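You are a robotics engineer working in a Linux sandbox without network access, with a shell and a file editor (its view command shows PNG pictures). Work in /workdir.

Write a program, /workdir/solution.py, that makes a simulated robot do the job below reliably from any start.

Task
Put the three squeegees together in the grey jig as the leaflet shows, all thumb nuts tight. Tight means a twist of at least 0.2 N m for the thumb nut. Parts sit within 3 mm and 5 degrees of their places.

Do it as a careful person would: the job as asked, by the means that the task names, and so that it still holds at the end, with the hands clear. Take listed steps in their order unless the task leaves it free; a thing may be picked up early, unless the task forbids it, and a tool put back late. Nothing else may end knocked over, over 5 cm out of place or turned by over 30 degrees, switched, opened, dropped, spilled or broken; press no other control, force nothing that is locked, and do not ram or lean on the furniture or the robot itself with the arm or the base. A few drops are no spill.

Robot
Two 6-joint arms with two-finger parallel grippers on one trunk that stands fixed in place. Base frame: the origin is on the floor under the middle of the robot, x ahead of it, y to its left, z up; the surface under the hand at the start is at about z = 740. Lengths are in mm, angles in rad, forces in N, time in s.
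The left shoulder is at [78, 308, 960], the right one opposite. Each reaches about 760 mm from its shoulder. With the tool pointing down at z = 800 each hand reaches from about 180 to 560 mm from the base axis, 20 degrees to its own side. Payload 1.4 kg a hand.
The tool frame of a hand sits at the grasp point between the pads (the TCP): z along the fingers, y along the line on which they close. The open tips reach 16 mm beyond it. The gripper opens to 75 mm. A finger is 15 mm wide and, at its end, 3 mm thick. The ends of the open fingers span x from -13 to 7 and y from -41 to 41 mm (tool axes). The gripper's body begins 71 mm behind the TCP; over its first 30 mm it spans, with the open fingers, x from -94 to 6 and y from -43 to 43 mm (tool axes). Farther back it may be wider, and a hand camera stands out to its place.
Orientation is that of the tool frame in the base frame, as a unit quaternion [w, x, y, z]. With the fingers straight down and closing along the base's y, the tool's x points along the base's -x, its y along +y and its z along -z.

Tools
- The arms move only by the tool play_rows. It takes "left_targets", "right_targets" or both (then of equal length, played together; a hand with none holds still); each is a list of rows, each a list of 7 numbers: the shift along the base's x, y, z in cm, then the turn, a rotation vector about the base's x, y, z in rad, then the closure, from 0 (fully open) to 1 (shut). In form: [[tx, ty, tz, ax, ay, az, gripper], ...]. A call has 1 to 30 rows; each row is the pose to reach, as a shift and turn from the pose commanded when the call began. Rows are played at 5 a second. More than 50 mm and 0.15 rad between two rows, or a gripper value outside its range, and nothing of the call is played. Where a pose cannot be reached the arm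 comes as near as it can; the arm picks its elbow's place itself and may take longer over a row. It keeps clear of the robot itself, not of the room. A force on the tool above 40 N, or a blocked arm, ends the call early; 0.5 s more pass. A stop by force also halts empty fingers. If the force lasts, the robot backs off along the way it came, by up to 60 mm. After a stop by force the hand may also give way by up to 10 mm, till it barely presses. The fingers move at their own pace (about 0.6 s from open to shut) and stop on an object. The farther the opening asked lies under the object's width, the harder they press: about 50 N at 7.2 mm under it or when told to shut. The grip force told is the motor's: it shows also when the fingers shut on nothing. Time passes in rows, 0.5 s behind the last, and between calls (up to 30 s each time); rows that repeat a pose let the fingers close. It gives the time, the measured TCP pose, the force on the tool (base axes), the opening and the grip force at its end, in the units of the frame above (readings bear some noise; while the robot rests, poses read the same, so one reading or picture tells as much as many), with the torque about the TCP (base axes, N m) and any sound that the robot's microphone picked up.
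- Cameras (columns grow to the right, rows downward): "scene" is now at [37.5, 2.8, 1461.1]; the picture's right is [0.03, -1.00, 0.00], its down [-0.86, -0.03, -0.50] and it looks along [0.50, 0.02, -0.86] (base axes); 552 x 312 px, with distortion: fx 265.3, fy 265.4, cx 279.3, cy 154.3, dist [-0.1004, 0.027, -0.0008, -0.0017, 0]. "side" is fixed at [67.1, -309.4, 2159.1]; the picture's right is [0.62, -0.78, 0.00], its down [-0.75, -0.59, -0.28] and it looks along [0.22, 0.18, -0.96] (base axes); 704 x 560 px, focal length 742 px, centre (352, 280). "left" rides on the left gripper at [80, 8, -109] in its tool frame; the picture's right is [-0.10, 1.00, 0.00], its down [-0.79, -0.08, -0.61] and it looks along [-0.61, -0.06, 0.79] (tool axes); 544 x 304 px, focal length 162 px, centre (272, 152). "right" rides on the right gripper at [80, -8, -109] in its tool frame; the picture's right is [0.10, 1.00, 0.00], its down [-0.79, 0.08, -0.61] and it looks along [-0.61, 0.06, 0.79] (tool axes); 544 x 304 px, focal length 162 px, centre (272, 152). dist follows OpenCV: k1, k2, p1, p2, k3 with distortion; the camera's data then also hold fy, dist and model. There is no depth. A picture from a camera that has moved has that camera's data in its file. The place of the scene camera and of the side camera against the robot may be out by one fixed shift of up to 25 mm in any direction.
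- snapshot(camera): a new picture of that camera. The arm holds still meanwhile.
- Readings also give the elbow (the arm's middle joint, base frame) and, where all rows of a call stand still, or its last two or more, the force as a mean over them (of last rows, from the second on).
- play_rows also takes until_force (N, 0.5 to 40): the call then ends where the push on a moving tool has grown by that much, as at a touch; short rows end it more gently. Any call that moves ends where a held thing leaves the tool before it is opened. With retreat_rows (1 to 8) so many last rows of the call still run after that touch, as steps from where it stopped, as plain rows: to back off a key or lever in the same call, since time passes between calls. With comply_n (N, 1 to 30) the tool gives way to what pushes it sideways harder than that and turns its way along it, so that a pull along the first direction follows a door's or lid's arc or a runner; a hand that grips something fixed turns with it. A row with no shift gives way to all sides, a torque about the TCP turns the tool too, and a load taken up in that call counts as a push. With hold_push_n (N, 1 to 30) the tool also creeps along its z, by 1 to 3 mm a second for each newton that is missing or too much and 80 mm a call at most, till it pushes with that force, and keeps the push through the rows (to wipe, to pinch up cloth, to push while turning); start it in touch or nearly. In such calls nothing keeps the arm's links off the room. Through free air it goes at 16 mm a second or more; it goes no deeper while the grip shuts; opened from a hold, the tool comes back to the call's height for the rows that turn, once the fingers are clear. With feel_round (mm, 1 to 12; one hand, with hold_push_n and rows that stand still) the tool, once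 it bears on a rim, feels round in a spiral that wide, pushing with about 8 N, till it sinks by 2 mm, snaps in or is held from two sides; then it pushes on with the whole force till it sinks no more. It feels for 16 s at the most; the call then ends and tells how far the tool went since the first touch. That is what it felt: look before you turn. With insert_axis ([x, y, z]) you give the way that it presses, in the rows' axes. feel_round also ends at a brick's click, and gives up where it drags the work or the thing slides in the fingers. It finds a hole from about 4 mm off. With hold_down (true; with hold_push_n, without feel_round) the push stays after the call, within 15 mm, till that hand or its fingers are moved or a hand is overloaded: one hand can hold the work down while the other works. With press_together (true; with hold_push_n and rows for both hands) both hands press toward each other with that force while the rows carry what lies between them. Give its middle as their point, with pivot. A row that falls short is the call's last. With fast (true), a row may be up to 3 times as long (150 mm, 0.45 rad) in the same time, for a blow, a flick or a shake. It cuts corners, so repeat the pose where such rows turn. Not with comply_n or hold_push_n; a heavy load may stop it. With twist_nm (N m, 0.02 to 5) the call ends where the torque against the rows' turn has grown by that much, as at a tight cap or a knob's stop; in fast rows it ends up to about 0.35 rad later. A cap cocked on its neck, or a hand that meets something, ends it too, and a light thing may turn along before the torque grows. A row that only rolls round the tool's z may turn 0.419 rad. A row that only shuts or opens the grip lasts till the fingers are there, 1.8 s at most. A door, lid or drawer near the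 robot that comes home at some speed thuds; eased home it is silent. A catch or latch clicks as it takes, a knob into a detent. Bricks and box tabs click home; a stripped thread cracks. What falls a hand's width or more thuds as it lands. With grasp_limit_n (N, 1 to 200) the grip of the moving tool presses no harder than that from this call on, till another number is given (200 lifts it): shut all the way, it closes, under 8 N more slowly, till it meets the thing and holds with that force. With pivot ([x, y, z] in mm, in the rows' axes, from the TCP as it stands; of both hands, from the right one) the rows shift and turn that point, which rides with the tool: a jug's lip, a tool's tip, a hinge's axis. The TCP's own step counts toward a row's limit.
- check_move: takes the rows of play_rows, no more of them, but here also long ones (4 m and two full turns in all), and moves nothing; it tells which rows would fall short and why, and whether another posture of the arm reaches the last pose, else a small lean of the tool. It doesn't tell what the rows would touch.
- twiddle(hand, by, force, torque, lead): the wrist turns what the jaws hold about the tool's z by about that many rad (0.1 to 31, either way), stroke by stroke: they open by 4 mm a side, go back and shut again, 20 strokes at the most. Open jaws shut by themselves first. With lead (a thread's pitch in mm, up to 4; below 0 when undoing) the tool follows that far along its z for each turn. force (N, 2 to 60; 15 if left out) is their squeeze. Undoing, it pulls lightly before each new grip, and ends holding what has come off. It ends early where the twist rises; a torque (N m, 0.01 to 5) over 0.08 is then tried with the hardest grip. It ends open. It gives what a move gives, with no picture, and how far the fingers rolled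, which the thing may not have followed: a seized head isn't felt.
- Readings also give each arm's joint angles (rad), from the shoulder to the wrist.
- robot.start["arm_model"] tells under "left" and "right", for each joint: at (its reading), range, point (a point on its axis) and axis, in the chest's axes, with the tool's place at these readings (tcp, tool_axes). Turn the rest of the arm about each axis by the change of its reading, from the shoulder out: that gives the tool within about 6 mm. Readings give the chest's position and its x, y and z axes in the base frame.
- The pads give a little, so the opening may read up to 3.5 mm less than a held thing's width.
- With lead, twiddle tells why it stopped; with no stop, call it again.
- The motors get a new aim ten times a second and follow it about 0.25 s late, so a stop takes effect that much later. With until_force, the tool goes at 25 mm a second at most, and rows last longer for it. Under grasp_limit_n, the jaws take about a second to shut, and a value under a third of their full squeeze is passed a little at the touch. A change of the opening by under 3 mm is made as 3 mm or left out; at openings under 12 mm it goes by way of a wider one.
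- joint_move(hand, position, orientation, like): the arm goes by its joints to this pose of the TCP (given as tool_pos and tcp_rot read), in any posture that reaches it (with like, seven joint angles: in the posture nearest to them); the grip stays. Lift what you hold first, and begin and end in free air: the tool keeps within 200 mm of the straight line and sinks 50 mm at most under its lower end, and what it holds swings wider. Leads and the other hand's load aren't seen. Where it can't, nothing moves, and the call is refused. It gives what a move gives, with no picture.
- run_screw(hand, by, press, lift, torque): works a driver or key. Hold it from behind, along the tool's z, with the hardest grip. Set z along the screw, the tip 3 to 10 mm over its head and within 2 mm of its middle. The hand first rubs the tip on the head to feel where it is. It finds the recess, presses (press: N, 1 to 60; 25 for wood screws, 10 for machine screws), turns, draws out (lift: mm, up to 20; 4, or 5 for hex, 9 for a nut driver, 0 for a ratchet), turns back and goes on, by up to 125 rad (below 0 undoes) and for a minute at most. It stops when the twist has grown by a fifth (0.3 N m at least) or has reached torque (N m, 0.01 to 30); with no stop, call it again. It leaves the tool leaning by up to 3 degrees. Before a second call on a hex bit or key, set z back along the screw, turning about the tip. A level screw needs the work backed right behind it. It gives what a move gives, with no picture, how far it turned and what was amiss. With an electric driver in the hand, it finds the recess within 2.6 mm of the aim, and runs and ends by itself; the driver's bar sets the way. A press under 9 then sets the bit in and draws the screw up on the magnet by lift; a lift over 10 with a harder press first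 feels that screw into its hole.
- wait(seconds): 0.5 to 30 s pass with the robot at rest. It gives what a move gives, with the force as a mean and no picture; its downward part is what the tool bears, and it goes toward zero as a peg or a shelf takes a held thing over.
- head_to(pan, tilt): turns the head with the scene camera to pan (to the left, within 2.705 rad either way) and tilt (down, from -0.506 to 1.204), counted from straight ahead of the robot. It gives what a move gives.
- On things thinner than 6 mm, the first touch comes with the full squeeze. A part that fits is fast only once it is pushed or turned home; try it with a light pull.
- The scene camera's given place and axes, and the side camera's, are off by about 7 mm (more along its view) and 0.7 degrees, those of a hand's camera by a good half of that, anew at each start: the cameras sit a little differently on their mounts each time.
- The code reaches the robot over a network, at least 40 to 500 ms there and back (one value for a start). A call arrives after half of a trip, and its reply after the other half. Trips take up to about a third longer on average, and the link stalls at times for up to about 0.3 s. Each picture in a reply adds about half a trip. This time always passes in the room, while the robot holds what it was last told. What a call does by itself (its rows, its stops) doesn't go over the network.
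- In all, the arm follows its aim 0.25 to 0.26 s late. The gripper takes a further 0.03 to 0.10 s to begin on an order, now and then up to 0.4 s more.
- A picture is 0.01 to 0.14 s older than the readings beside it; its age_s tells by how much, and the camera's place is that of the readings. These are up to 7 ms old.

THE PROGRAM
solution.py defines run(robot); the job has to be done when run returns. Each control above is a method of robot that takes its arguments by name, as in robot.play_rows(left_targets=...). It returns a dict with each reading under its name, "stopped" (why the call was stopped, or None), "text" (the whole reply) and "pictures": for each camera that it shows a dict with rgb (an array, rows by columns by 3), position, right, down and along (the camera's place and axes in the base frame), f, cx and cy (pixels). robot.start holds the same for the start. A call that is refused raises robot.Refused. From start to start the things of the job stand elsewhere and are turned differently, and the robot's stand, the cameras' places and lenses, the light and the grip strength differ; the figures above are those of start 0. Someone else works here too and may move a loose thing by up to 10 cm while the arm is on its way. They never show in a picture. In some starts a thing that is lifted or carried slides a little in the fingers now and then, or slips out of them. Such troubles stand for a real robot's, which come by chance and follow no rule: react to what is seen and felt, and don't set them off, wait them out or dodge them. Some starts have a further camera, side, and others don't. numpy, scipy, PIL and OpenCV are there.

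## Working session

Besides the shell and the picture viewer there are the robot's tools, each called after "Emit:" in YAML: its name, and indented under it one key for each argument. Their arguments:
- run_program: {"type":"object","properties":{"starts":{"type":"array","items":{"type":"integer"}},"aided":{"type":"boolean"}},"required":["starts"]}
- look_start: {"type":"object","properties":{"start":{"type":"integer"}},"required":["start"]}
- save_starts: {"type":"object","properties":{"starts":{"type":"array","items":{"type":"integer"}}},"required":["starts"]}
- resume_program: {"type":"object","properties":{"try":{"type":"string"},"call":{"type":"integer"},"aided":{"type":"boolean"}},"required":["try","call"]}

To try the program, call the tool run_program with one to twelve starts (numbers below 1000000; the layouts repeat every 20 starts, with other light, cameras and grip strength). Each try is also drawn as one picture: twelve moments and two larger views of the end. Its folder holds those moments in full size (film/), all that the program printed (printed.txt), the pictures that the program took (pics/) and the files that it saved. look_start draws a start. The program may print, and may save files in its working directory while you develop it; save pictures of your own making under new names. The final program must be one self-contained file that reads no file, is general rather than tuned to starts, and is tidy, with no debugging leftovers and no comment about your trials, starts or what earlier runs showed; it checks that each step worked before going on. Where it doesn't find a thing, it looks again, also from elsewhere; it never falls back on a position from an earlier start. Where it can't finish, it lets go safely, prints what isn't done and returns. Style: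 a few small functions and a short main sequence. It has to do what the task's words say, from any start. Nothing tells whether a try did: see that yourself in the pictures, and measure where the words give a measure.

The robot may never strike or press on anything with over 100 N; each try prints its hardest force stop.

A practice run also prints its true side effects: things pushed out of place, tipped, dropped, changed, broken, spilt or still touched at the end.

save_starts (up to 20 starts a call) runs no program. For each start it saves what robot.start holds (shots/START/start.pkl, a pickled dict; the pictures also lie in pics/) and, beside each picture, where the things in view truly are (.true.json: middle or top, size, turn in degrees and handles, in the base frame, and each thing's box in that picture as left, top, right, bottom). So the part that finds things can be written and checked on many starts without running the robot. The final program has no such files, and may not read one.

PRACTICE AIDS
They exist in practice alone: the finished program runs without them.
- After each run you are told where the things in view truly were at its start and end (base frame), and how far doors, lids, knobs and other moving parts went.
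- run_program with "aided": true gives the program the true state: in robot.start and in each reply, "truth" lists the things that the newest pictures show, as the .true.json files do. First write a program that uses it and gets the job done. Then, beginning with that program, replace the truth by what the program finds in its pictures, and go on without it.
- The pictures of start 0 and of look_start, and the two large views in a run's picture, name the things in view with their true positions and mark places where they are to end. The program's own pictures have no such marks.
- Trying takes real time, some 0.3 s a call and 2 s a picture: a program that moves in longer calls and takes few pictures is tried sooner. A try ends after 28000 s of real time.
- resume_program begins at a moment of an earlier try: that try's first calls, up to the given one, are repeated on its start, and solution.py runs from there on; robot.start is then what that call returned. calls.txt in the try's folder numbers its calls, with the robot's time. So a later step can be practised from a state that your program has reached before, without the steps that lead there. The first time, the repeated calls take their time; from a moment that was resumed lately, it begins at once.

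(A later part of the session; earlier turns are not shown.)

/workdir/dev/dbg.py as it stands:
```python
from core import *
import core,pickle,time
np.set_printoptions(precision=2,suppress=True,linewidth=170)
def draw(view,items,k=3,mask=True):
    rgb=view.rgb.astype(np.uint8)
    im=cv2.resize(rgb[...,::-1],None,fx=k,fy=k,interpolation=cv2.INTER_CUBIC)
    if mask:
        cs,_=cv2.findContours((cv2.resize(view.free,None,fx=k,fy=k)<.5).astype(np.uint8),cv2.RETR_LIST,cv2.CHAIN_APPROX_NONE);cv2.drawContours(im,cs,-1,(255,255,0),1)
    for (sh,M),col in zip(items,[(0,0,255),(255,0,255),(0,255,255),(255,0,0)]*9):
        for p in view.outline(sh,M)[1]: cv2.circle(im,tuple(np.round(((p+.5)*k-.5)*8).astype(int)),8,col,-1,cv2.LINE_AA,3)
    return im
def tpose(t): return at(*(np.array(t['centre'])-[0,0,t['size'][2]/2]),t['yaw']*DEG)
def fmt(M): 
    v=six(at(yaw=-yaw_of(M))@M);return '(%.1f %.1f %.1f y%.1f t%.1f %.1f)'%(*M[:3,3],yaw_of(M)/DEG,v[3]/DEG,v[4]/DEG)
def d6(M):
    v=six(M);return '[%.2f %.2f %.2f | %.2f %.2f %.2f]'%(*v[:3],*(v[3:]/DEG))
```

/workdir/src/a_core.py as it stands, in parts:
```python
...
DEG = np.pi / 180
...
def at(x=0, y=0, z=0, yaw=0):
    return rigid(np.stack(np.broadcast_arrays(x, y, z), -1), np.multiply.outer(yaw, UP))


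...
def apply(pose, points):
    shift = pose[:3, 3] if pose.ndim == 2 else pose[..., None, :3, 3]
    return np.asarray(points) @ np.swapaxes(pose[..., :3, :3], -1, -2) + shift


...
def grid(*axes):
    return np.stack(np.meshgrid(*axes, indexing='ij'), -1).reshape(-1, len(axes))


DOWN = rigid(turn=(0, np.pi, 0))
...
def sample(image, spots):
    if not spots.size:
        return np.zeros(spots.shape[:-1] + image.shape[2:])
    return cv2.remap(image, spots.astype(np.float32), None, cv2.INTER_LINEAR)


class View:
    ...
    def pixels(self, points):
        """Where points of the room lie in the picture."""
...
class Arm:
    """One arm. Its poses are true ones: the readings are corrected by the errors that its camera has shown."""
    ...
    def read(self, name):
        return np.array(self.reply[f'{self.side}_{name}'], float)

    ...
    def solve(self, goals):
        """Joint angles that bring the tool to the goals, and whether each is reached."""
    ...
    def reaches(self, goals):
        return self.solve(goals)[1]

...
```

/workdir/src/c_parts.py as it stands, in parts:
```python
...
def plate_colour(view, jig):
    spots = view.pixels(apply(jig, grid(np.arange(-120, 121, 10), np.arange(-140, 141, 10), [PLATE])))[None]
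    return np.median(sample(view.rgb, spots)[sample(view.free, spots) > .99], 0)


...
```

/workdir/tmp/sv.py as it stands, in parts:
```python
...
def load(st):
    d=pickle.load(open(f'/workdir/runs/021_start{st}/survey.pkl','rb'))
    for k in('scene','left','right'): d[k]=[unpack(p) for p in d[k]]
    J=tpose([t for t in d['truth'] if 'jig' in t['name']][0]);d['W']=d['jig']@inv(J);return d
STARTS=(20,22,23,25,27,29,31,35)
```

```bash
cd /workdir && cat src/b_cal.py src/c_parts.py src/dbg.py build.sh src/load.py
```

```text
# ---------------------------------------------------------------- finding things

CELL = 2                                    # mm in a map of the table
JIG = jig_shape()
LOOSE = (30, 30, 30, .2, .2, .2)            # spreads of a pose: in any way, or for a thing that lies flat
FLAT = (20, 20, 3, .01, .01, .3)


def table_map(view, image, middle, span):
    """The image as from above, on a level through the middle: the places and their values."""
    xs, ys = (np.arange(-half, half + 1, CELL) for half in span)
    places = grid(xs, ys, [0]).reshape(len(xs), len(ys), 3) + middle
    return places, sample(image, view.pixels(places))


def match(places, values, pattern, yaws, count=1):
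    """The poses at which a map's values suit a pattern best, each with its score. The pattern lists weights, each
    with the (x, y, half x, half y) boxes over whose mean it counts."""
    size = int(max(np.hypot(abs(x) + dx, abs(y) + dy) for _, boxes in pattern for x, y, dx, dy in boxes) / CELL) + 1
    steps = np.arange(-size, size + 1) * CELL
    points, stencil = grid(steps, steps)[:, None], np.zeros((len(steps), len(steps)))
    for weight, boxes in pattern:
        boxes = np.array(boxes)
        inside = np.clip((boxes[:, 2:] - abs(points - boxes[:, :2])) / CELL + .5, 0, 1).prod(2).max(1)
        stencil += weight * inside.reshape(stencil.shape) / inside.sum()
    turns = (cv2.getRotationMatrix2D((size, size), yaw / DEG, 1) for yaw in yaws)
    scores = np.array([cv2.filter2D(values, -1, cv2.warpAffine(stencil, turn, stencil.shape)) for turn in turns])
    turn, score = scores.argmax(0), scores.max(0)
    for _ in range(count):
        cell = np.unravel_index(score.argmax(), score.shape)
        yield at(*places[cell], yaws[turn[cell]]), score[cell]
        score[norm(places - places[cell], axis=2) < 22] = -np.inf


def spot_jig(view):
    """The jig's rough pose, from the pattern of its dark brackets."""
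    places, grey = table_map(view, np.log(view.rgb.mean(2) + 10), (450, 0, TABLE + PLATE + 4), (330, 400))
    dark = np.minimum(cv2.morphologyEx(grey, cv2.MORPH_BLACKHAT, np.ones((11, 11))), .5)
    corners = [(u, v, length / 2, y) for length, y in zip(LENGTHS, SLOT_Y) for u in (-1, 1) for v in (-1, 1)]
    walls = [(u * (half - 5), y + v * 32.5, 14, 4) for u, v, half, y in corners]
    walls += [(u * (half + 4.5), y + v * 22.5, 4, 14) for u, v, half, y in corners]
    pose, _ = next(match(places, dark, [(1, walls), (-1, [(0, 0, 125, 145)])], np.arange(0, 360, 3) * DEG))
    return fit([view], JIG, pose @ at(z=-PLATE - 4), (20, 20, .01, .001, .001, .1), 2.5)


# ---------------------------------------------------------------- calibration

# Places to see the jig from: the arm's turn past it (degrees), reach, height, lean and its turn inwards (degrees).
CALIBRATION = ((0, 300, 950, 0, 0), (-20, 330, 880, 0, 0), (18, 330, 880, 0, 0), (5, 280, 840, 15, 0),
               (20, 400, 850, 15, -90), (15, 480, 850, 10, 0), (8, 420, 830, 0, 0), (0, 510, 840, 25, 0),
               (-12, 400, 830, 20, 90), (-15, 510, 840, 0, 0), (-28, 560, 850, 20, 0), (-40, 460, 880, 0, 0),
               (-32, 400, 870, 15, 90), (-35, 300, 860, 10, 90), (-5, 360, 830, 10, 180))


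def leaning(place, yaw, lean, towards):
    """A pose of the tool: fingers down and turned by yaw, with their tips leaning towards a heading."""
    return rigid(place, lean * np.array([np.sin(towards), -np.cos(towards), 0])) @ at(yaw=yaw) @ DOWN


def jig_guesses(view, jig):
    """Poses at which the jig would lie on the picture's edges if the camera were turned some other way."""
    turns = grid(np.arange(-13, 13, .75), np.arange(-13, 13, .75), np.arange(-6, 6.1, 1.5)) * DEG
    poses = view.pose @ rigid(turn=turns) @ inv(view.pose) @ jig
    points, _, normals = view.outline(JIG, jig)
    some = slice(None, None, len(points) // 150 + 1)
    soft, spots = cv2.GaussianBlur(np.log(view.rgb.mean(2) + 12), (0, 0), 1.3), view.pixels(apply(poses, points[some]))
    slope = sum(sample(cv2.Sobel(soft, -1, 1 - k, k) * view.free, spots) * normals[some, k] for k in (0, 1))
    scores = np.minimum(abs(slope), .7).mean(1)
    for _ in range(4):
        yield poses[scores.argmax()]
        scores[norm(turns - turns[scores.argmax()], axis=1) < 2 * DEG] = 0


def whitening(found, scatter):
    """What a miss of the found pose is multiplied by to count in standard deviations."""
    return np.linalg.cholesky(inv(inv(found.information) + np.diag(np.square(scatter)))).T


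def calibrate(arm, jig):
    """Learn the arm's errors from views of the jig and of its own fingers. Tells whether all of them agree."""
    inward, sightings, pictures, fingers = -np.sign(arm.base[1]) * DEG, [], [], []
    arm.errors = np.zeros(len(ERROR_SPREAD))

    def misses(errors):
        angles, seen, scale = map(np.array, zip(*sightings))
        of_jig = scale @ six(inv(arm.tool(angles, errors) @ arm.lens(errors) @ seen) @ jig)[..., None]
        of_fingers = [scale @ six(inv(arm.lens(errors) @ seen)) for seen, scale in fingers]
        return np.concatenate([errors / ERROR_SPREAD, of_jig.ravel(), *of_fingers])

    def adjust():
        result = least_squares(misses, arm.errors, x_scale=ERROR_SPREAD, loss='soft_l1', f_scale=2)
        arm.errors = result.x
        return np.sqrt(np.mean(result.fun ** 2))

    for number, (turn, reach, height, lean, towards) in enumerate(CALIBRATION):
        outward = heading(jig[:2, 3] - arm.base) + inward * turn
        place = at(*arm.base, height, outward) @ at(reach)
        roll = np.clip(heading(apply(inv(place), jig[:3, 3])), -1.7, 1.7)
        arm.go(arm.within_reach(leaning(place[:3, 3], outward + roll, lean * DEG, outward + inward * towards)), opening=75)
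        view = arm.look()
        pictures.append(view.rgb)
        found = best_fit([view], JIG, jig_guesses(view, jig) if len(sightings) < 4 else [jig], LOOSE, 8)
        if found.share > .7:
            scatter = [.8 + 3 * stretch(arm.angles())] * 3 + [.0025] * 3
            sightings.append((arm.angles(), inv(view.pose) @ found.pose, whitening(found, scatter)))
            if adjust() > 4:
                return False
        elif number - len(sightings) > 2:
            return False
    own = View({**view.data, 'rgb': np.mean(pictures, 0)}, arm.mount)
    found = best_fit([own], finger_shape(arm.read('grip_width')), rigid(grid((-3, 3), (-3, 3), (-5, 5))),
                     (3, 3, 4, .004, .004, .004), 6)
    fingers.append((inv(arm.mount) @ found.pose, whitening(found, [.2, .2, .3] + [.003] * 3)))
    rms = adjust()
    print('cal', arm.side, len(sightings), round(rms, 2), round(found.share, 2), arm.errors[:3], arm.errors[3:12] / DEG, arm.errors[12:15], arm.errors[18:])
    return rms < 2.5


# ---------------------------------------------------------------- the parts

@dataclass
class Part:
    name: str
    shape: Shape
    size: tuple                             # length, width, height
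    colour: tuple                           # log(red / green), log(blue / green), log(green), against the jig's grey
    tolerance: tuple                        # of the colour
    seat: np.ndarray = None                 # its place in the jig


SLOTS = [at(0, y, PLATE) for y in SLOT_Y]
NAMES = ('short', 'medium', 'long')
HANDLES = [Part(f'{NAMES[k]} handle', handle_shape(k), (LENGTHS[k], 56, 20), (.25, -.39, -.3), (.08, .09, .7), SLOTS[k])
           for k in range(3)]
RUBBERS = [Part(f'{NAMES[k]} rubber', strip_shape(k, 42, 7, 9), (LENGTHS[k], 42, 7), colour, (.13, .2, .5),
                SLOTS[k] @ at(0, STUD_Y - 9, 8))
           for k, colour in enumerate(((-.42, .4, -.3), (-.6, -.43, 0), (.45, -.85, -.1)))]
BARS = [Part(f'{NAMES[k]} bar', strip_shape(k, 22, 5, 0), (LENGTHS[k], 22, 5), (0, 0, .25), (.1, .1, .17),
             SLOTS[k] @ at(0, STUD_Y, 15)) for k in range(3)]
NUTS = [Part(f'{NAMES[k]} {side} nut', nut_shape(), (24, 24, 16), (.21, -.9, -.4), (.12, .22, .7),
             SLOTS[k] @ at(x * STUD_X[k], STUD_Y, 20)) for k in range(3) for side, x in (('left', -1), ('right', 1))]


def plate_colour(view, jig):
    spots = view.pixels(apply(jig, grid(np.arange(-120, 121, 10), np.arange(-140, 141, 10), [PLATE])))[None]
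    return np.median(sample(view.rgb, spots)[sample(view.free, spots) > .99], 0)


def likeness(view, colour, tolerance):
    """For each pixel, from 0 to 1, how like the colour it is."""
    red, green, blue = cv2.split(np.log((cv2.GaussianBlur(view.rgb, (0, 0), .7) + 8) / (view.grey + 8)))
    miss = (np.dstack([red - green, blue - green, np.minimum(green, .25)]) - colour) / tolerance
    return np.exp(-.5 * np.square(miss).sum(2)).astype(np.float32) * view.free


def spot(view, part, middle, span, count=1):
    """The likeliest rough poses of the part within span of the middle, each with a score of up to 1."""
    x, y, z = np.array(part.size) / 2
    places, values = table_map(view, likeness(view, part.colour, part.tolerance), middle + UP * z, span)
    values = cv2.morphologyEx(np.minimum(1.4 * values, 1), cv2.MORPH_CLOSE, np.ones((5, 5)))
    pattern = [(.5, [(0, 0, x, y)]), (.5, [(end * (x - 7), 0, 5, y) for end in (-1, 1)]),
               (-.5, [(end * (x + 8), 0, 6, y) for end in (-1, 1)]), (-.5, [(0, side * (y + 7), x, 5) for side in (-1, 1)])]
    for pose, score in match(places, values, pattern, np.arange(0, 180 if x > y else 1, 3) * DEG, count):
        yield pose @ at(z=-z), score
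import sys,pickle,time,json,glob,os
np.set_printoptions(precision=2,suppress=True,linewidth=170)
def draw(view,items,k=3,mask=False):
    rgb=np.clip(view.rgb,0,255).astype(np.uint8)
    im=cv2.resize(rgb[...,::-1],None,fx=k,fy=k,interpolation=cv2.INTER_CUBIC)
    if mask:
        cs,_=cv2.findContours((cv2.resize(view.free,None,fx=k,fy=k)<.5).astype(np.uint8),cv2.RETR_LIST,cv2.CHAIN_APPROX_NONE);cv2.drawContours(im,cs,-1,(255,255,0),1)
    for (sh,M),col in zip(items,[(0,0,255),(255,0,255),(0,255,255),(255,0,0)]*9):
        for p in view.outline(sh,M)[1]: cv2.circle(im,tuple(np.round(((p+.5)*k-.5)*8).astype(int)),7,col,-1,cv2.LINE_AA,3)
    return im
def tpose(t): return at(*(np.array(t['centre'])-[0,0,t['size'][2]/2]),t['yaw']*DEG)
def fmt(M):
    v=six(at(yaw=-yaw_of(M))@M);return '(%.1f %.1f %.1f y%.1f t%.1f %.1f)'%(*M[:3,3],yaw_of(M)/DEG,v[3]/DEG,v[4]/DEG)
def d6(M):
    v=six(M);return '[%.1f %.1f %.1f | %.1f %.1f %.1f]'%(*v[:3],*(v[3:]/DEG))
def tile(ims,cols):
    H=max(i.shape[0] for i in ims);W=max(i.shape[1] for i in ims)
    ims=[cv2.copyMakeBorder(i,0,H-i.shape[0],0,W-i.shape[1],0) for i in ims]
    while len(ims)%cols: ims.append(np.zeros_like(ims[0]))
    return np.vstack([np.hstack(ims[r:r+cols]) for r in range(0,len(ims),cols)])
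def scatter(x,y,c=None,title='',W=230,H=170):
    im=np.full((H,W,3),255,np.uint8);x,y=np.array(x,float),np.array(y,float);c=np.zeros(len(x)) if c is None else np.array(c,float)
    n=lambda v:(v-v.min())/(np.ptp(v)+1e-9)
    col=cv2.applyColorMap((n(c)*255).astype(np.uint8)[None],cv2.COLORMAP_JET)[0]
    for a,b,k in zip(n(x),n(y),col): cv2.circle(im,(int(8+a*(W-16)),int(H-20-b*(H-42))),2,k.tolist(),-1)
    cv2.putText(im,'%s y%.1f..%.1f'%(title,y.min(),y.max()),(2,12),0,.38,(0,0,0));cv2.putText(im,'x %.0f..%.0f'%(x.min(),x.max()),(2,H-4),0,.38,(0,0,0))
    cv2.rectangle(im,(0,0),(W-1,H-1),(150,150,150));return im
#!/bin/bash
# build.sh [extra files...]
cd /workdir; cat src/[a-e]_*.py > solution.py
if [ $# -gt 0 ]; then cat src/dbg.py >> solution.py; for f in "$@"; do cat src/$f >> solution.py; done; fi
python3 -m py_compile solution.py
import glob as _g
for _f in sorted(_g.glob('/workdir/src/[a-e]_*.py'))+['/workdir/src/dbg.py']: exec(compile(open(_f).read(),_f,'exec'))
```

```bash
cd /workdir && cat src/x_collect.py src/x_res.py && cat tmp/sv.py tmp/t_det.py tmp/tab.py tmp/mont.py && ls runs | tail -15
```

```text
def run(robot):
    arms=[Arm(robot,s) for s in('left','right')];out={}
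    for a in arms:a.park()
    def scene(pan=0):
        robot.head_to(pan=pan,tilt=1.0);return View(robot.snapshot(camera='scene')['pictures']['scene'])
    def pack(v): return dict(data=v.data,pose=v.pose,free=v.free.astype(np.uint8))
    for a in arms:
        for k in range(3):
            f=spot_jig(scene());ok=calibrate(a,f.pose);a.park();g=spot_jig(scene());print(a.side,k,ok,fmt(f.pose),fmt(g.pose),round(f.share,2))
            if ok and norm(f.pose[:3,3]-g.pose[:3,3])<6:break
    out['jig']=g.pose;out['errors']=[a.errors for a in arms]
    out['scene']=[pack(scene(p)) for p in(0,.55,-.55)]
    rep=robot.snapshot(camera='scene');T=list(rep.get('truth',[]))
    for a in arms:
        sg=np.sign(a.base[1]);out[a.side]=[]
        for h,r,z in((20,400,960),(-5,400,960),(-35,430,960),(0,430,860)):
            P=at(*a.base,z,sg*h*DEG)@at(r,0,0,-sg*80*DEG)@DOWN
            a.go(a.within_reach(P));out[a.side].append(pack(a.look()))
        a.park()
    out['truth']=robot.snapshot(camera='side' if 'side' in robot.start['pictures'] else 'scene').get('truth')
    pickle.dump(out,open('survey.pkl','wb'))
def run(robot):
    arms=[Arm(robot,s) for s in('left','right')];R={}
    for a in arms:a.park()
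    robot.head_to(pan=0,tilt=1.0);rep=robot.snapshot(camera='scene')
    jig=tpose([t for t in rep['truth'] if 'jig' in t['name']][0])
    for a in arms:
        print(calibrate(a,jig));rng=np.random.default_rng(1);out=[];inw=-np.sign(a.base[1])*DEG
        for k in range(25):
            turn=rng.uniform(-15,55)*inw;lean=rng.choice([0,0,5,10,20,28])*DEG
            place=at(*a.base,rng.uniform(830,860),turn)@at(rng.uniform(280,540));before=a.angles()
            roll=np.clip(heading(apply(inv(place),jig[:3,3]))+rng.uniform(-.5,.5),-1.8,1.8)
            a.go(a.within_reach(leaning(place[:3,3],turn+roll,lean,turn+rng.uniform(-120,120)*DEG)));v=a.look()
            f=best_fit([v],JIG,[jig],LOOSE,8)
            out.append(dict(q=a.angles(),before=before,seen=inv(v.pose)@f.pose,share=f.share,scale=whitening(f,[.7]*3+[.0025]*3),info=f.information,err=six(inv(jig)@f.pose)))
        E=np.array([o['err'] for o in out if o['share']>.6]);E[:,3:]/=DEG;print(len(E),'test rms',np.sqrt((E**2).mean(0)),'max',abs(E).max(0))
        a.park();R[a.side]=dict(jig=jig,out=out,start=robot.start,errors=a.errors)
    pickle.dump(R,open('res.pkl','wb'))
exec(open('/workdir/src/load.py').read())
def unpack(p):
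    v=View(p['data'],p['pose']);v.free=p['free'].astype(np.float32);return v
def load(st):
    d=pickle.load(open(f'/workdir/runs/021_start{st}/survey.pkl','rb'))
    for k in('scene','left','right'): d[k]=[unpack(p) for p in d[k]]
    J=tpose([t for t in d['truth'] if 'jig' in t['name']][0]);d['W']=d['jig']@inv(J);return d
STARTS=(20,22,23,25,27,29,31,35)
exec(open('/workdir/tmp/sv.py').read())
def tname(p):
    k=NAMES.index(p.name.split()[0]);kind=p.name.split()[-1]
    return {'handle':f'{NAMES[k]} squeegee handle','bar':f'{NAMES[k]} clamp bar','rubber':f'{("blue","green","orange")[k]} squeegee rubber','nut':'thumb nut'}[kind]
ims=[]
for st in STARTS:
    d=load(st);v=d['scene'][0];v.grey=plate_colour(v,d['jig']);line=f'{st} ';t0=time.time()
    for p in HANDLES+RUBBERS+BARS:
        T=d['W']@tpose([t for t in d['truth'] if t['name']==tname(p)][0])
        c=list(spot(v,p,np.array([450,0,MAT+4.]),(310,620),12));e=six(inv(T)@c[0][0]);yaw=(e[5]/DEG+90)%180-90
        other=max([s for M,s in c if abs(apply(inv(T),M[:3,3])[1])>30 or norm(M[:2,3]-T[:2,3])>100],default=0)
        line+='| %.0f %.0f %.0f° %.2f/%.2f '%(e[0],e[1],yaw,c[0][1],other)
    print(line,round(time.time()-t0,1))
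    N=np.array([apply(d['W'],t['centre']) for t in d['truth'] if 'nut' in t['name']])
    print('   nuts',[(round(float(s),2),round(float(norm(N[:,:2]-M[:2,3],axis=1).min()))) for M,s in spot(v,NUTS[0],np.array([450,0,MAT-4.]),(310,620),9)])
    if st in(29,35): ims+=[cv2.cvtColor((likeness(v,p.colour,p.tolerance)*255).astype(np.uint8),cv2.COLOR_GRAY2BGR)[30:270,100:460] for p in(HANDLES[0],RUBBERS[2],BARS[0],NUTS[0])]
cv2.imwrite('/workdir/tmp/m.png',tile(ims,4))
import json,glob,pickle,sys
for s in range(20):
    th={}
    for c in ['scene','side','left','right']:
        try: d=json.load(open(f'shots/{s}/pics/000_{c}.true.json'))
        except: continue
        for t in d['things']:
            th[(t['name'],tuple(t['centre']))]=t
    print('== start',s)
    out=[]
    for (n,c),t in sorted(th.items()):
        n=n.replace('squeegee ','').replace('clamp ','').replace('thumb ','')
        if n in('green rubber','blue rubber','medium bar','long bar'): continue
        out.append(f"{n}:{int(c[0])},{int(c[1])},{int(c[2])} y{int(t['yaw'])}"+(f" T{t['tilt']}" if t['tilt'] else ''))
    print(' | '.join(out))
import cv2,sys,numpy as np,os
# mont.py out cols scale [crop x0,y0,x1,y1 or -] files...
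out,cols,k,crop=sys.argv[1],int(sys.argv[2]),float(sys.argv[3]),sys.argv[4]
ims=[]
for f in sys.argv[5:]:
    im=cv2.imread(f)
    if crop!='-':
        x0,y0,x1,y1=map(int,crop.split(','));im=im[y0:y1,x0:x1]
    im=cv2.resize(im,None,fx=k,fy=k,interpolation=cv2.INTER_CUBIC)
    cv2.putText(im,os.path.basename(f)[:-4],(3,14),0,.5,(0,255,255),1)
    ims.append(im)
H=max(i.shape[0] for i in ims);W=max(i.shape[1] for i in ims)
ims=[cv2.copyMakeBorder(i,0,H-i.shape[0],0,W-i.shape[1],0) for i in ims]
while len(ims)%cols: ims.append(np.zeros_like(ims[0]))
cv2.imwrite(out,np.vstack([np.hstack(ims[r:r+cols]) for r in range(0,len(ims),cols)]))
019_start1
020_start20
020_start21
021_start20
021_start22
021_start23
021_start25
021_start27
021_start29
021_start31
021_start35
022_start23
022_start35
023_start23
023_start35
```

View /workdir/start0/pics/000_scene.png

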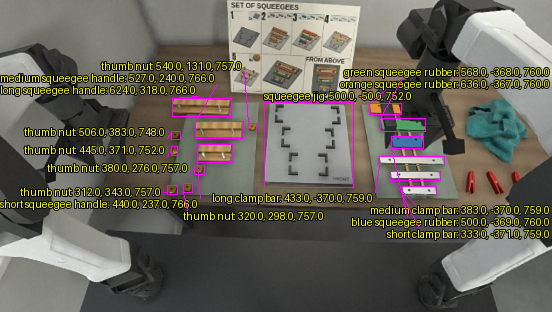

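```bash
cd /workdir && cat dev/aid.py | head -220; python3 tmp/tab.py | head -80
```

```text
from dbg import *
from cal import *
class Spy:
    """keeps the truth"""
    def __init__(s,r): s.r=r;s.start=r.start;s.truth={};s.nuts=[];s.eat(r.start)
    def eat(s,rep):
        if rep.get('truth'):
            n=[t for t in rep['truth'] if 'nut' in t['name']]
            for t in rep['truth']: s.truth[t['name'].replace('squeegee ','').replace('clamp ','')]=t
            s.nuts=n
        return rep
    def __getattr__(s,k): return lambda **kw: s.eat(getattr(s.r,k)(**kw))
    def all(s): s.snapshot(camera='side');return s
    def show(s,*names):
        s.all()
        for n in names:
            for t in (s.nuts if n=='nuts' else [s.truth[n]]): print('   T',n,t['centre'],t['yaw'],t['tilt'])
    def pose(s,n): return tpose(s.truth[n])
def state(a,t=''):
    print(t,fmt(a.tool()@DOWN),'F',a.read('contact_force'),'T',a.read('wrist_torque'),'w',a.read('grip_width'),a.read('gripper_force'),'t',a.reply['clock'],a.reply['stopped'] or '')
def save(name,im): cv2.imwrite(name+'.png',im)
def setup(robot,sides=('left','right'),verbose=False):
    import os
    r=Spy(robot);arms=[Arm(r,h) for h in('left','right')]
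    for a in arms: park(a)
    for a in arms:
        if a.side not in sides: continue
        for k in range(3):
            ims=[]
            def log(*x):
                if not verbose:return
                if isinstance(x[0],str): print(*x);return
                v,seen,share=x[:3];print(' view',round(share,2),d6(inv(jig)@v.pose@seen));ims.append(draw(v,[(x[3] if len(x)>3 else JIG,seen)],1.5))
            jig=r.all().pose('jig');res=calibrate(a,jig,log)
            print(a.side,res,a.errors[:3],a.errors[3:12]/DEG,a.errors[12:15],a.errors[15:]/DEG)
            if ims:
                while len(ims)%3: ims.append(ims[0]*0)
                save('cal_'+a.side,np.vstack([np.hstack(ims[i:i+3]) for i in range(0,len(ims),3)]))
            if np.abs(r.all().pose('jig')-jig).max()<1.5: break
            a.errors[:]=0;print('jig moved',fmt(jig),fmt(r.pose('jig')))
        park(a)
    pickle.dump([a.errors for a in arms],open('cal.pkl','wb'))
    return r,arms
def resume(robot,run):
    r=Spy(robot);s0=pickle.load(open(f'/workdir/runs/{run}/start.pkl','rb'));now=r.start;r.start=s0
    arms=[Arm(r,h) for h in('left','right')]
    for a,e in zip(arms,pickle.load(open(f'/workdir/runs/{run}/cal.pkl','rb'))): a.errors=e;a.reply=now;a.aim=a.angles()
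    return r,arms
SIZES=('short','medium','long');COLS=('blue','green','orange')
HANDLE=[handle_shape(i) for i in range(3)];RUBBER=[strip_shape(i,21,7,9) for i in range(3)];BAR=[strip_shape(i,11,5,0) for i in range(3)]
N=[0]
def shot(v,items,name,crop=(130,20,420,230),k=3):
    im=draw(v,items,k,False);x0,y0,x1,y1=crop;N[0]+=1;save('v%02d_%s'%(N[0],name),im[y0*k:y1*k,x0*k:x1*k])
def locate(a,shape,guess,name='',spread=FLAT,v=None,reaches=(8,6,4,3,2,2,1.5)):
    v=v or a.look();seen,share,_=v.fit(shape,inv(v.pose)@guess,spread,reaches);shot(v,[(shape,seen)],name)
    print('  loc',name,round(share,2),d6(inv(guess)@v.pose@seen));return v.pose@seen
def settle(a,goal,tol=.3,n=5):
    for k in range(n):
        if np.linalg.norm(a.tool()[:3,3]-goal[:3,3])<tol: break
        a.go(goal)
    print('  settle',k,d6(inv(goal)@a.tool()))
def up(M,h): return rigid((0,0,h))@M
def grasps(y,z,x=0):
    for lean in (0,8,-8,15,-15,22,-22,30,-30):
        for flip in (0,np.pi):
            yield at(0,y,z,flip)@DOWN@rigid((x,0,0),(0,lean*DEG,0))@rigid((0,0,-TIP))
def choose(a,src,dst,y,z,x=0):
    for g in grasps(y,z,x):
        if all(a.solve(up(P@g,h)) is not None for P in(src,dst) for h in(0,60)): return g
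    raise Trouble('no grasp')
def carry(a,goal,h=860,**kw):
    c=a.tool();a.go(up(c,max(0,h-c[2,3])),up(goal,max(0,h-goal[2,3])),goal,**kw)
def pick(a,shape,src,g,width,name,force=200):
    carry(a,up(src@g,45),opening=min(75,width+30))
    src=locate(a,shape,src,name+'_src')
    a.go(up(src@g,16),opening=width+12);src=locate(a,shape,src,name+'_src2');settle(a,up(src@g,16),.5,3)
    a.go(src@g,pace=8);state(a,' down')
    a.go(opening=0,rest=3,grasp_limit_n=force);state(a,' shut');hold=inv(a.tool())@src
    a.go(up(a.tool(),50),pace=15)
    return inv(a.tool())@locate(a,shape,a.tool()@hold,name+'_held',(3,3,3,.05,.05,.05),reaches=(5,4,3,2,2,1.5))
SEAT={'rubber':at(0,-24,8),'bar':at(0,-15,15)}
def work(levels):
    w=Shape().add(JIG)
    for i,n in enumerate(levels):
        slot=at(0,SLOT_Y[i],PLATE)
        if n>0:w.add(HANDLE[i],slot)
        if n>1:w.add(RUBBER[i],slot@SEAT['rubber'])
        if n>2:w.add(BAR[i],slot@SEAT['bar'])
    return w
def cover(v,a,sh,hold): v.cover(apply(inv(a.lens())@hold,sh.edges[:,0]))
def find_handle(a,v,jig,levels,i):
    w=work(levels);jig=locate(a,w,jig,'work',v=v);slot=at(0,SLOT_Y[i],PLATE)
    sh=Shape().add(HANDLE[i]).add(w,inv(slot),False)
    return jig,locate(a,sh,jig@slot,'handle',(.6,.6,.2,.001,.001,.008),v,(2,1.5,1.5))

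NUT=nut_shape()
def call(a,name,**kw):
    a.reply=getattr(a.robot,name)(**kw);a.aim=a.angles();return a.reply
def short(t): return ' / '.join(l for l in t.splitlines() if not l.startswith(('left_','right_','chest','head','clock')))[:700]
def sweep(a,S):
    """longest run of reachable yaws"""
    off=S[:2,3]-a.base;mid=np.arctan2(off[1],off[0]);ys=mid+np.arange(-130,131,10)*DEG
    ok=[a.solve(at(*S[:3,3],y)@DOWN) is not None for y in ys];best=(0,0);s=None
    for k,o in enumerate(ok+[False]):
        if o and s is None:s=k
        if not o and s is not None:
            if k-s>best[1]-best[0]:best=(s,k)
            s=None
    return ys[best[0]:best[1]][::-1]
def shove(a,p0,p1):
    p0,p1=np.array(p0,float),np.array(p1,float);hd=np.arctan2(*(p1-p0)[1::-1]);rad=np.arctan2(*(p0[:2]-a.base)[::-1])
    for lean in range(0,41,5):
        for flip in(-90,90):
            P=[tool_pose(p,hd+flip*DEG,lean*DEG,rad)@rigid((0,0,-TIP)) for p in np.linspace(p0,p1,7)]
            if all(a.solve(p) is not None for p in P+[up(P[0],40),up(P[-1],40)]):
                print('shove lean',lean,flip);carry(a,up(P[0],40),opening=0);a.go(P[0],pace=8);state(a,' dn')
                for p in P[1:]: a.go(p,pace=6);print('   ',(a.tool()[:3,3]-p[:3,3]),a.read('contact_force'),a.reply['stopped'] or '')
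                a.go(rigid(unit(p0-p1)*8)@P[-1]);a.go(up(a.tool(),40));return
    raise Trouble('no shove')
== start 0
long handle:624,318,766 y-91 | medium handle:527,240,766 y-88 | orange rubber:636,-367,760 y-89 | short bar:333,-371,759 y-89 | short handle:440,237,766 y-88 | jig:500,-50,752 y-90 | nut:312,343,757 y95 | nut:320,298,757 y-5 | nut:380,276,757 y171 | nut:445,371,752 y81 T52 | nut:506,383,748 y176 | nut:540,131,757 y-157
== start 1
long handle:576,360,766 y-95 | medium handle:489,367,766 y-95 | orange rubber:587,-223,760 y-87 | short bar:284,-241,759 y-87 | short handle:402,375,766 y-95 | jig:450,50,752 y-90 | nut:293,330,757 y109 | nut:332,377,757 y-73 | nut:347,246,752 y173 T51 | nut:367,484,757 y55 | nut:396,257,757 y120 | nut:495,478,757 y-47
== start 2
long handle:579,451,766 y95 | medium handle:463,424,766 y-98 | orange rubber:533,-181,760 y-90 | short bar:230,-184,759 y-90 | short handle:372,432,766 y97 | jig:400,100,752 y-90 | nut:203,273,753 y-84 T90 | nut:232,328,757 y39 | nut:301,288,757 y-85 | nut:363,516,757 y-178 | nut:375,348,757 y149 | nut:473,288,757 y-94
== start 3
long handle:662,469,766 y-90 | medium handle:542,388,766 y-91 | orange rubber:633,-184,760 y-91 | short bar:331,-177,759 y-91 | short handle:455,389,766 y-91 | jig:500,100,752 y-90 | nut:307,465,753 y-91 T90 | nut:336,332,757 y-81 | nut:421,287,757 y-28 | nut:421,511,757 y80 | nut:505,511,757 y-25 | nut:584,520,752 y-178 T48
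== start 4
long handle:635,395,766 y-90 | medium handle:548,395,766 y-90 | orange rubber:634,-226,760 y-88 | short bar:331,-237,759 y-88 | short handle:425,374,766 y95 | jig:500,100,752 y-90 | nut:329,274,757 y90 | nut:377,534,753 y-3 T90 | nut:416,255,753 y-173 T90 | nut:429,504,757 y-34 | nut:479,530,750 y40 T13 | nut:556,283,757 y118
== start 5
long handle:638,404,766 y-89 | medium handle:551,402,766 y-89 | orange rubber:630,-183,760 y-90 | short bar:327,-184,759 y-90 | short handle:414,418,766 y89 | jig:456,110,752 y92 | nut:328,458,757 y17 | nut:342,512,757 y-114 | nut:349,358,757 y26 | nut:444,539,753 y179 T90 | nut:486,308,757 y151 | nut:567,520,757 y-57
== start 6
long handle:580,327,766 y-85 | medium handle:493,320,766 y-85 | orange rubber:586,-311,760 y-96 | short bar:284,-282,759 y-96 | short handle:407,312,766 y-85 | jig:450,0,752 y-90 | nut:272,301,757 y-32 | nut:348,256,757 y67 | nut:353,429,757 y-59 | nut:387,388,757 y3 | nut:434,432,757 y-122 | nut:516,182,753 y4 T90
== start 7
long handle:631,351,766 y88 | medium handle:603,191,766 y-170 | orange rubber:638,-290,760 y-86 | short bar:336,-311,759 y-86 | short handle:461,295,766 y-90 | jig:500,0,752 y-90 | nut:332,432,749 y65 T13 | nut:373,261,757 y58 | nut:437,200,757 y15 | nut:465,406,757 y-1 | nut:487,183,757 y25 | nut:561,354,757 y31
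== start 8
long handle:584,249,766 y-90 | medium handle:494,355,766 y99 | orange rubber:598,-363,760 y-91 | short bar:295,-361,759 y-91 | short handle:410,248,766 y-90 | jig:450,-50,752 y-90 | nut:290,113,750 y-122 T14 | nut:292,323,757 y-83 | nut:301,261,757 y105 | nut:314,380,752 y-32 T52 | nut:339,184,757 y-57 | nut:499,140,757 y-19
== start 9
long handle:548,328,766 y-87 | medium handle:448,299,766 y-87 | orange rubber:544,-301,760 y-90 | short bar:241,-301,759 y-90 | short handle:361,294,766 y-87 | jig:400,0,752 y-90 | nut:209,330,753 y-86 T90 | nut:209,402,751 y-26 T49 | nut:221,216,752 y-24 T51 | nut:308,209,757 y-73 | nut:389,209,757 y-154 | nut:407,432,750 y36 T14
== start 10
long handle:634,415,766 y-87 | medium handle:547,410,766 y-87 | orange rubber:655,-234,760 y-90 | short bar:352,-232,759 y-90 | short handle:460,405,766 y-87 | jig:500,50,752 y-90 | nut:322,289,752 y133 T53 | nut:331,452,757 y-123 | nut:386,340,757 y44 | nut:458,294,757 y-64 | nut:484,225,748 y-67 | nut:585,305,757 y-86
== start 11
long handle:671,477,766 y100 | medium handle:539,405,766 y-92 | orange rubber:639,-196,760 y-90 | short bar:336,-194,759 y-90 | short handle:367,392,766 y-106 | jig:500,100,752 y-90 | nut:331,289,757 y62 | nut:371,520,757 y94 | nut:438,518,757 y-96 | nut:448,260,748 y17 | nut:512,267,753 y177 T90 | nut:607,319,757 y-91
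== start 12
long handle:578,464,766 y-92 | medium handle:498,395,766 y-90 | orange rubber:598,-226,760 y-91 | short bar:295,-221,759 y-91 | short handle:411,395,766 y-90 | jig:450,100,752 y-90 | nut:260,303,753 y87 T90 | nut:287,349,757 y-62 | nut:344,365,757 y27 | nut:356,506,757 y118 | nut:481,513,757 y-71 | nut:571,250,753 y1 T90
== start 13
long handle:630,311,766 y-86 | medium handle:543,305,766 y-86 | orange rubber:637,-319,760 y-93 | short bar:334,-303,759 y-93 | short handle:445,335,766 y171 | jig:500,0,752 y-90 | nut:360,183,757 y103 | nut:378,401,757 y109 | nut:434,206,757 y-89 | nut:447,444,753 y4 T90 | nut:454,263,757 y-2 | nut:558,187,757 y-62
== start 14
long handle:629,294,766 y-90 | medium handle:542,294,766 y-90 | orange rubber:641,-311,760 y-85 | short bar:339,-337,759 y-85 | short handle:455,295,766 y-90 | jig:500,0,752 y-90 | nut:306,280,753 y90 T90 | nut:309,212,750 y0 T13 | nut:398,284,757 y-170 | nut:432,412,757 y-46 | nut:484,184,757 y116 | nut:528,406,757 y-26
== start 15
long handle:636,373,766 y-103 | medium handle:534,291,766 y-94 | orange rubber:629,-309,760 y-91 | short bar:326,-306,759 y-91 | short handle:447,297,766 y-94 | jig:500,0,752 y-90 | nut:312,214,757 y20 | nut:346,416,757 y-84 | nut:379,168,752 y-33 T52 | nut:446,377,757 y-164 | nut:595,148,753 y-5 T90 | nut:645,180,757 y141
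== start 16
long handle:632,258,766 y-90 | medium handle:548,359,766 y86 | orange rubber:638,-353,760 y-90 | short bar:335,-351,759 y-90 | short handle:458,259,766 y-90 | jig:500,-50,752 y-90 | nut:311,335,750 y136 T13 | nut:365,289,757 y125 | nut:388,236,757 y172 | nut:414,142,757 y73 | nut:439,383,757 y177 | nut:491,152,757 y40
== start 17
long handle:665,333,766 y127 | medium handle:536,290,766 y-89 | orange rubber:651,-297,760 y-88 | short bar:348,-307,759 y-88 | short handle:449,289,766 y-89 | jig:500,0,752 y-90 | nut:325,260,757 y50 | nut:337,163,757 y86 | nut:365,425,753 y4 T90 | nut:380,212,757 y171 | nut:382,302,757 y94 | nut:476,170,757 y-73
== start 18
long handle:639,297,763 y93 T11 | medium handle:498,245,766 y-90 | orange rubber:584,-338,760 y-93 | short bar:282,-322,759 y-93 | short handle:411,245,766 y-90 | jig:450,-50,752 y-90 | nut:266,202,752 y149 T51 | nut:297,315,757 y-172 | nut:314,390,753 y180 T90 | nut:376,361,757 y-8 | nut:430,328,757 y71 | nut:477,356,757 y-171
== start 19
long handle:578,252,766 y-87 | medium handle:492,248,766 y-87 | orange rubber:596,-339,760 y-87 | short bar:293,-355,759 y-87 | short handle:405,244,766 y-87 | jig:450,-50,752 y-90 | nut:247,230,753 y96 T90 | nut:278,127,757 y11 | nut:405,384,748 y94 | nut:417,134,757 y164 | nut:473,356,757 y-19 | nut:488,143,757 y14
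```

```bash
cd /workdir && ls shots/7/pics shots/17/pics runs/019_start1 runs/019_start1/* | head -60; python3 tmp/mont.py tmp/m.png 2 1.5 80,0,480,240 shots/7/pics/000_scene.png shots/17/pics/000_scene.png shots/11/pics/000_scene.png shots/18/pics/000_scene.png
```

```text
runs/019_start1/calls.txt
runs/019_start1/film.png
runs/019_start1/printed.txt
runs/019_start1/solution.py
runs/019_start1/v01_stud_src.png
runs/019_start1/v02_stud_src2.png
runs/019_start1/v03_stud_held.png
runs/019_start1/v04_held.png
runs/019_start1/v05_jig.png

runs/019_start1:
calls.txt
film
film.png
pics
printed.txt
solution.py
v01_stud_src.png
v02_stud_src2.png
v03_stud_held.png
v04_held.png
v05_jig.png

runs/019_start1/film:
00_162s.png
01_173s.png
02_182s.png
03_182s.png
04_193s.png
05_204s.png
06_216s.png
07_228s.png
08_241s.png
09_241s.png
10_254s.png
11_254s.png

runs/019_start1/pics:
144_side.json
144_side.png
158_side.json
158_side.png
171_side.json
171_side.png
183_side.json
183_side.png
185_left.json
185_left.png
188_left.json
188_left.png
195_left.json
195_left.png
198_left.json
198_left.png
203_side.json
203_side.png

shots/17/pics:
000_left.json
000_left.png
```

View /workdir/tmp/m.png

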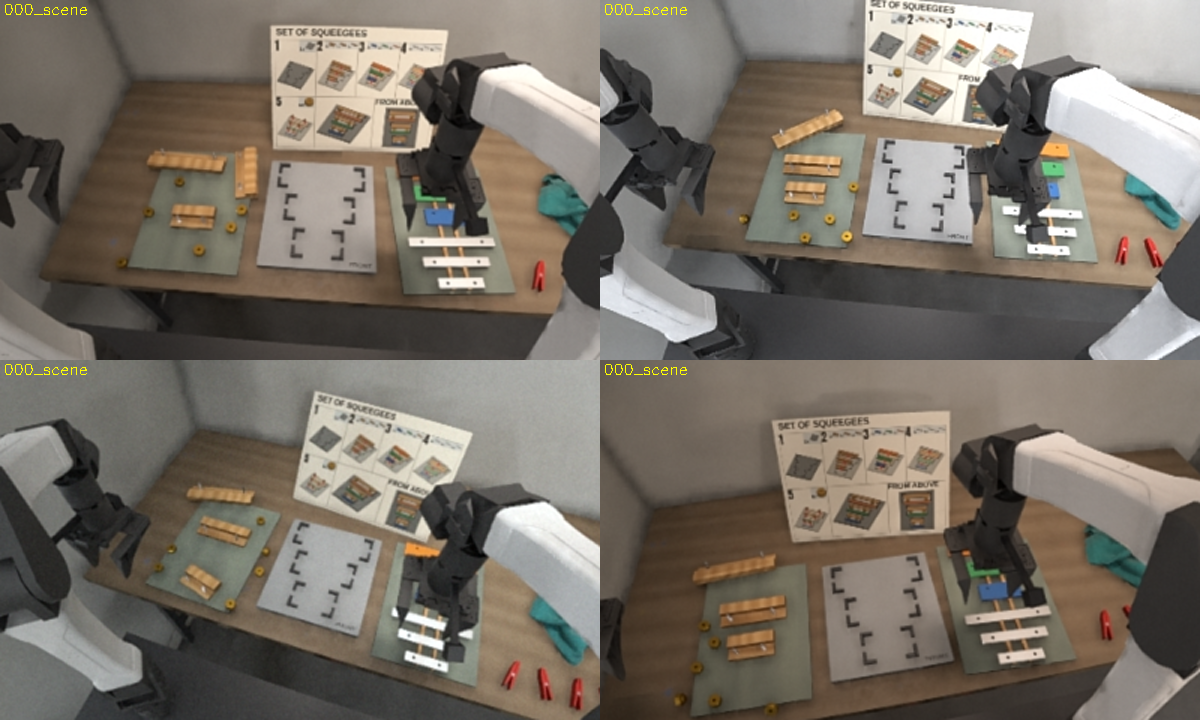

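```bash
cd /workdir && cat runs/019_start1/printed.txt | tail -30; python3 - <<'E'
import json
d=json.load(open('shots/7/pics/000_side.true.json')) if __import__('os').path.exists('shots/7/pics/000_side.true.json') else json.load(open('shots/7/pics/000_scene.true.json'))
for t in d['things']: print({k:v for k,v in t.items() if k not in('box',)})
E
```

```text
  loc stud_src 0.84 [-1.50 2.25 5.49 | 0.31 0.42 0.09]
  loc stud_src2 0.85 [0.73 -1.62 -1.07 | 0.04 0.21 -0.03]
  settle 2 [0.92 -6.93 0.96 | 1.70 -0.11 -0.34]
 down (551.0 298.2 791.5 y-94.9 t-1.0 -19.4) F [0.  0.1 0.4] T [ 0.02  0.03 -0.03] w 18.1 0.2 t 233.7 
 shut (552.0 298.2 791.5 y-95.0 t-0.8 -19.4) F [1.  0.4 3. ] T [-0.05 -0.16  0.02] w 4.6 53.6 t 235.3 
  loc stud_held 0.6 [1.50 -1.48 5.00 | 3.98 3.57 -2.59]
[-1.50 -3.34 -4.36 | -5.04 -3.64 2.28]
  loc held 0.62 [0.21 0.14 0.32 | 1.28 0.11 -0.10]
  loc jig 0.81 [1.63 1.76 1.33 | 0.00 -0.08 0.39]
 (486.6 -21.8 800.2 y-85.6 t-7.0 -24.3) F [ 1.6 -0.9  6.2] T [0.05 0.02 0.04] w 4.6 53.8 t 244.6 
   T long handle [496.0, 42.0, 779.0] -89.0 7
   T jig [398.0, 44.0, 752.0] -91.0 0
shove lean 10 -90
Traceback (most recent call last):
  File "solution.py", line 15, in run
    n='orange rubber';p=apply(r.pose(n),[0,21+14,0]);shove(R,p,p+[-30,0,0]);r.show(n,'green rubber');park(R)
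                                                     ~~~~~^^^^^^^^^^^^^^^^^
  File "/workdir/dev/aid.py", line 116, in shove
    print('shove lean',lean,flip);carry(a,up(P[0],40),opening=0);a.go(P[0],pace=8);state(a,' dn')
                                  ~~~~~^^^^^^^^^^^^^^^^^^^^^^^^^
  File "/workdir/dev/aid.py", line 72, in carry
    c=a.tool();a.go(up(c,max(0,h-c[2,3])),up(goal,max(0,h-goal[2,3])),goal,**kw)
               ~~~~^^^^^^^^^^^^^^^^^^^^^^^^^^^^^^^^^^^^^^^^^^^^^^^^^^^^^^^^^^^^^
  File "/workdir/dev/core.py", line 327, in go
    raise Trouble(f'a place is out of the {self.side} arm\'s reach')
core.Trouble: a place is out of the right arm's reach
{'name': 'squeegee jig', 'centre': [500.0, 0.0, 752.0], 'size': [260.0, 300.0, 24.0], 'yaw': -90.0, 'tilt': 0, 'foot_top_z': [740.0, 764.0]}
{'name': 'long squeegee handle', 'centre': [631.0, 351.0, 766.0], 'size': [200.0, 56.0, 34.0], 'yaw': 88.0, 'tilt': 0, 'foot_top_z': [749.0, 783.0]}
{'name': 'orange squeegee rubber', 'centre': [638.0, -290.0, 760.0], 'size': [200.0, 42.0, 7.0], 'yaw': -86.0, 'tilt': 0, 'foot_top_z': [757.0, 764.0]}
{'name': 'long clamp bar', 'centre': [435.0, -304.0, 759.0], 'size': [200.0, 22.0, 5.0], 'yaw': -86.0, 'tilt': 0, 'foot_top_z': [757.0, 762.0]}
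{'name': 'medium squeegee handle', 'centre': [603.0, 191.0, 766.0], 'size': [150.0, 56.0, 34.0], 'yaw': -170.0, 'tilt': 0, 'foot_top_z': [749.0, 783.0]}
{'name': 'green squeegee rubber', 'centre': [570.0, -294.0, 760.0], 'size': [150.0, 42.0, 7.0], 'yaw': -86.0, 'tilt': 0, 'foot_top_z': [757.0, 764.0]}
{'name': 'medium clamp bar', 'centre': [386.0, -308.0, 759.0], 'size': [150.0, 22.0, 5.0], 'yaw': -86.0, 'tilt': 0, 'foot_top_z': [757.0, 762.0]}
{'name': 'short squeegee handle', 'centre': [461.0, 295.0, 766.0], 'size': [100.0, 56.0, 34.0], 'yaw': -90.0, 'tilt': 0, 'foot_top_z': [749.0, 783.0]}
{'name': 'blue squeegee rubber', 'centre': [502.0, -299.0, 760.0], 'size': [100.0, 42.0, 7.0], 'yaw': -86.0, 'tilt': 0, 'foot_top_z': [757.0, 764.0]}
{'name': 'short clamp bar', 'centre': [336.0, -311.0, 759.0], 'size': [100.0, 22.0, 5.0], 'yaw': -86.0, 'tilt': 0, 'foot_top_z': [757.0, 762.0]}
{'name': 'thumb nut', 'centre': [561.0, 354.0, 757.0], 'size': [26.0, 26.0, 16.0], 'yaw': 31.0, 'tilt': 0, 'foot_top_z': [749.0, 765.0]}
{'name': 'thumb nut', 'centre': [465.0, 406.0, 757.0], 'size': [26.0, 26.0, 16.0], 'yaw': -1.0, 'tilt': 0, 'foot_top_z': [749.0, 765.0]}
{'name': 'thumb nut', 'centre': [332.0, 432.0, 749.0], 'size': [26.0, 26.0, 16.0], 'yaw': 65.0, 'tilt': 13, 'foot_top_z': [738.0, 761.0]}
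{'name': 'thumb nut', 'centre': [487.0, 183.0, 757.0], 'size': [26.0, 26.0, 16.0], 'yaw': 25.0, 'tilt': 0, 'foot_top_z': [749.0, 765.0]}
{'name': 'thumb nut', 'centre': [437.0, 200.0, 757.0], 'size': [26.0, 26.0, 16.0], 'yaw': 15.0, 'tilt': 0, 'foot_top_z': [749.0, 765.0]}
{'name': 'thumb nut', 'centre': [373.0, 261.0, 757.0], 'size': [26.0, 26.0, 16.0], 'yaw': 58.0, 'tilt': 0, 'foot_top_z': [749.0, 765.0]}
```

```bash
cd /workdir && df -h . | tail -1 && cat > tmp/t_mat.py <<'E'
exec(open('/workdir/tmp/sv.py').read())
for st in STARTS:
    d=load(st);out=[]
    for v in d['scene'][:1]+d['left'][1:2]:
        g=plate_colour(v,d['jig'])
        P=apply(d['jig'],grid(np.arange(-380,-220,4),np.arange(-120,60,4),[9]))
        c=np.log((sample(v.rgb,v.pixels(P)[None])[0]+8)/(g+8));f=np.c_[c[:,0]-c[:,1],c[:,2]-c[:,1],c[:,1]]
        f=f[(f[:,0]<-.03)&(abs(f[:,1])<.3)&(f[:,2]>-1)];out.append((np.median(f,0),f.std(0)))
    print(st,out)
import timeit
S=pickle.load(open('/workdir/shots/0/start.pkl','rb'))
class R: start=S
a=Arm(R,'left');G=at(np.random.uniform(250,500,1000),np.random.uniform(0,400,1000),800)@DOWN
print(timeit.timeit(lambda:a.solve(G),number=1), a.range/DEG, a.points)
for d in range(100,200,10): print(d,a.reaches(at(60+d,300,772)@DOWN),end=' ')
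E
python3 tmp/t_mat.py; head -30 runs/019_start1/calls.txt; cat runs/019_start1/pics/185_left.json
```

```text
/dev/vda        252G  2.5G   79G   3% /
20 [(array([-0.05, -0.09, -0.39], dtype=float32), array([0.01, 0.02, 0.09], dtype=float32)), (array([-0.06, -0.07, -0.6 ], dtype=float32), array([0.02, 0.02, 0.18], dtype=float32))]
22 [(array([-0.04, -0.09, -0.36], dtype=float32), array([0.01, 0.01, 0.09], dtype=float32)), (array([-0.04, -0.09, -0.38], dtype=float32), array([0.01, 0.01, 0.08], dtype=float32))]
23 [(array([-0.05, -0.09, -0.36], dtype=float32), array([0.01, 0.01, 0.06], dtype=float32)), (array([-0.05, -0.08, -0.38], dtype=float32), array([0.01, 0.01, 0.12], dtype=float32))]
25 [(array([-0.05, -0.08, -0.21], dtype=float32), array([0.08, 0.13, 0.16], dtype=float32)), (array([-0.04, -0.09, -0.24], dtype=float32), array([0.06, 0.1 , 0.23], dtype=float32))]
27 [(array([-0.04, -0.09, -0.35], dtype=float32), array([0.01, 0.01, 0.09], dtype=float32)), (array([-0.05, -0.08, -0.51], dtype=float32), array([0.01, 0.01, 0.17], dtype=float32))]
29 [(array([-0.05, -0.09, -0.41], dtype=float32), array([0.01, 0.01, 0.06], dtype=float32)), (array([-0.05, -0.09, -0.58], dtype=float32), array([0.01, 0.02, 0.13], dtype=float32))]
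31 [(array([-0.05, -0.1 , -0.32], dtype=float32), array([0.01, 0.01, 0.07], dtype=float32)), (array([-0.05, -0.1 , -0.3 ], dtype=float32), array([0.01, 0.01, 0.15], dtype=float32))]
35 [(array([-0.05, -0.09, -0.33], dtype=float32), array([0.01, 0.01, 0.08], dtype=float32)), (array([-0.05, -0.08, -0.54], dtype=float32), array([0.01, 0.01, 0.17], dtype=float32))]
0.23192851599742426 [[-148.    173.  ]
 [ -88.    118.  ]
 [  22.92  175.  ]
 [ -88.     88.  ]
 [   2.    178.  ]
 [-118.    118.  ]] [[  60.2  300.2  919.1]
 [  78.6  308.1  960. ]
 [ 102.3  318.2 1222.7]
 [ 333.2  417.3 1199.7]
 [ 369.9  433.  1125.9]
 [ 333.6  417.8 1090.4]]
100 True 110 True 120 True 130 True 140 True 150 True 160 True 170 True 180 True 190 True 1 3.1 s play_rows
2 5.2 s play_rows
3 5.6 s snapshot
4 9.5 s play_rows
5 9.9 s snapshot
6 12.5 s play_rows
7 12.9 s snapshot
8 15.4 s play_rows
9 15.8 s snapshot
10 18.0 s play_rows
11 18.4 s snapshot
12 21.1 s play_rows
13 21.5 s snapshot
14 23.7 s play_rows
15 24.0 s snapshot
16 26.0 s play_rows
17 26.3 s snapshot
18 28.3 s play_rows
19 28.6 s snapshot
20 30.9 s play_rows
21 31.2 s snapshot
22 33.1 s play_rows
23 33.5 s snapshot
24 35.9 s play_rows
25 36.2 s snapshot
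26 38.6 s play_rows
27 39.0 s snapshot
28 39.6 s snapshot
29 43.9 s play_rows
30 44.3 s snapshot
{"position": [557.9, 413.3, 900.7], "right": [0.988, -0.1461, -0.0506], "down": [-0.0301, -0.5026, 0.864], "along": [-0.1516, -0.8521, -0.501], "f": 162.3, "cx": 272.0, "cy": 152.0, "age_s": 0.027}
```

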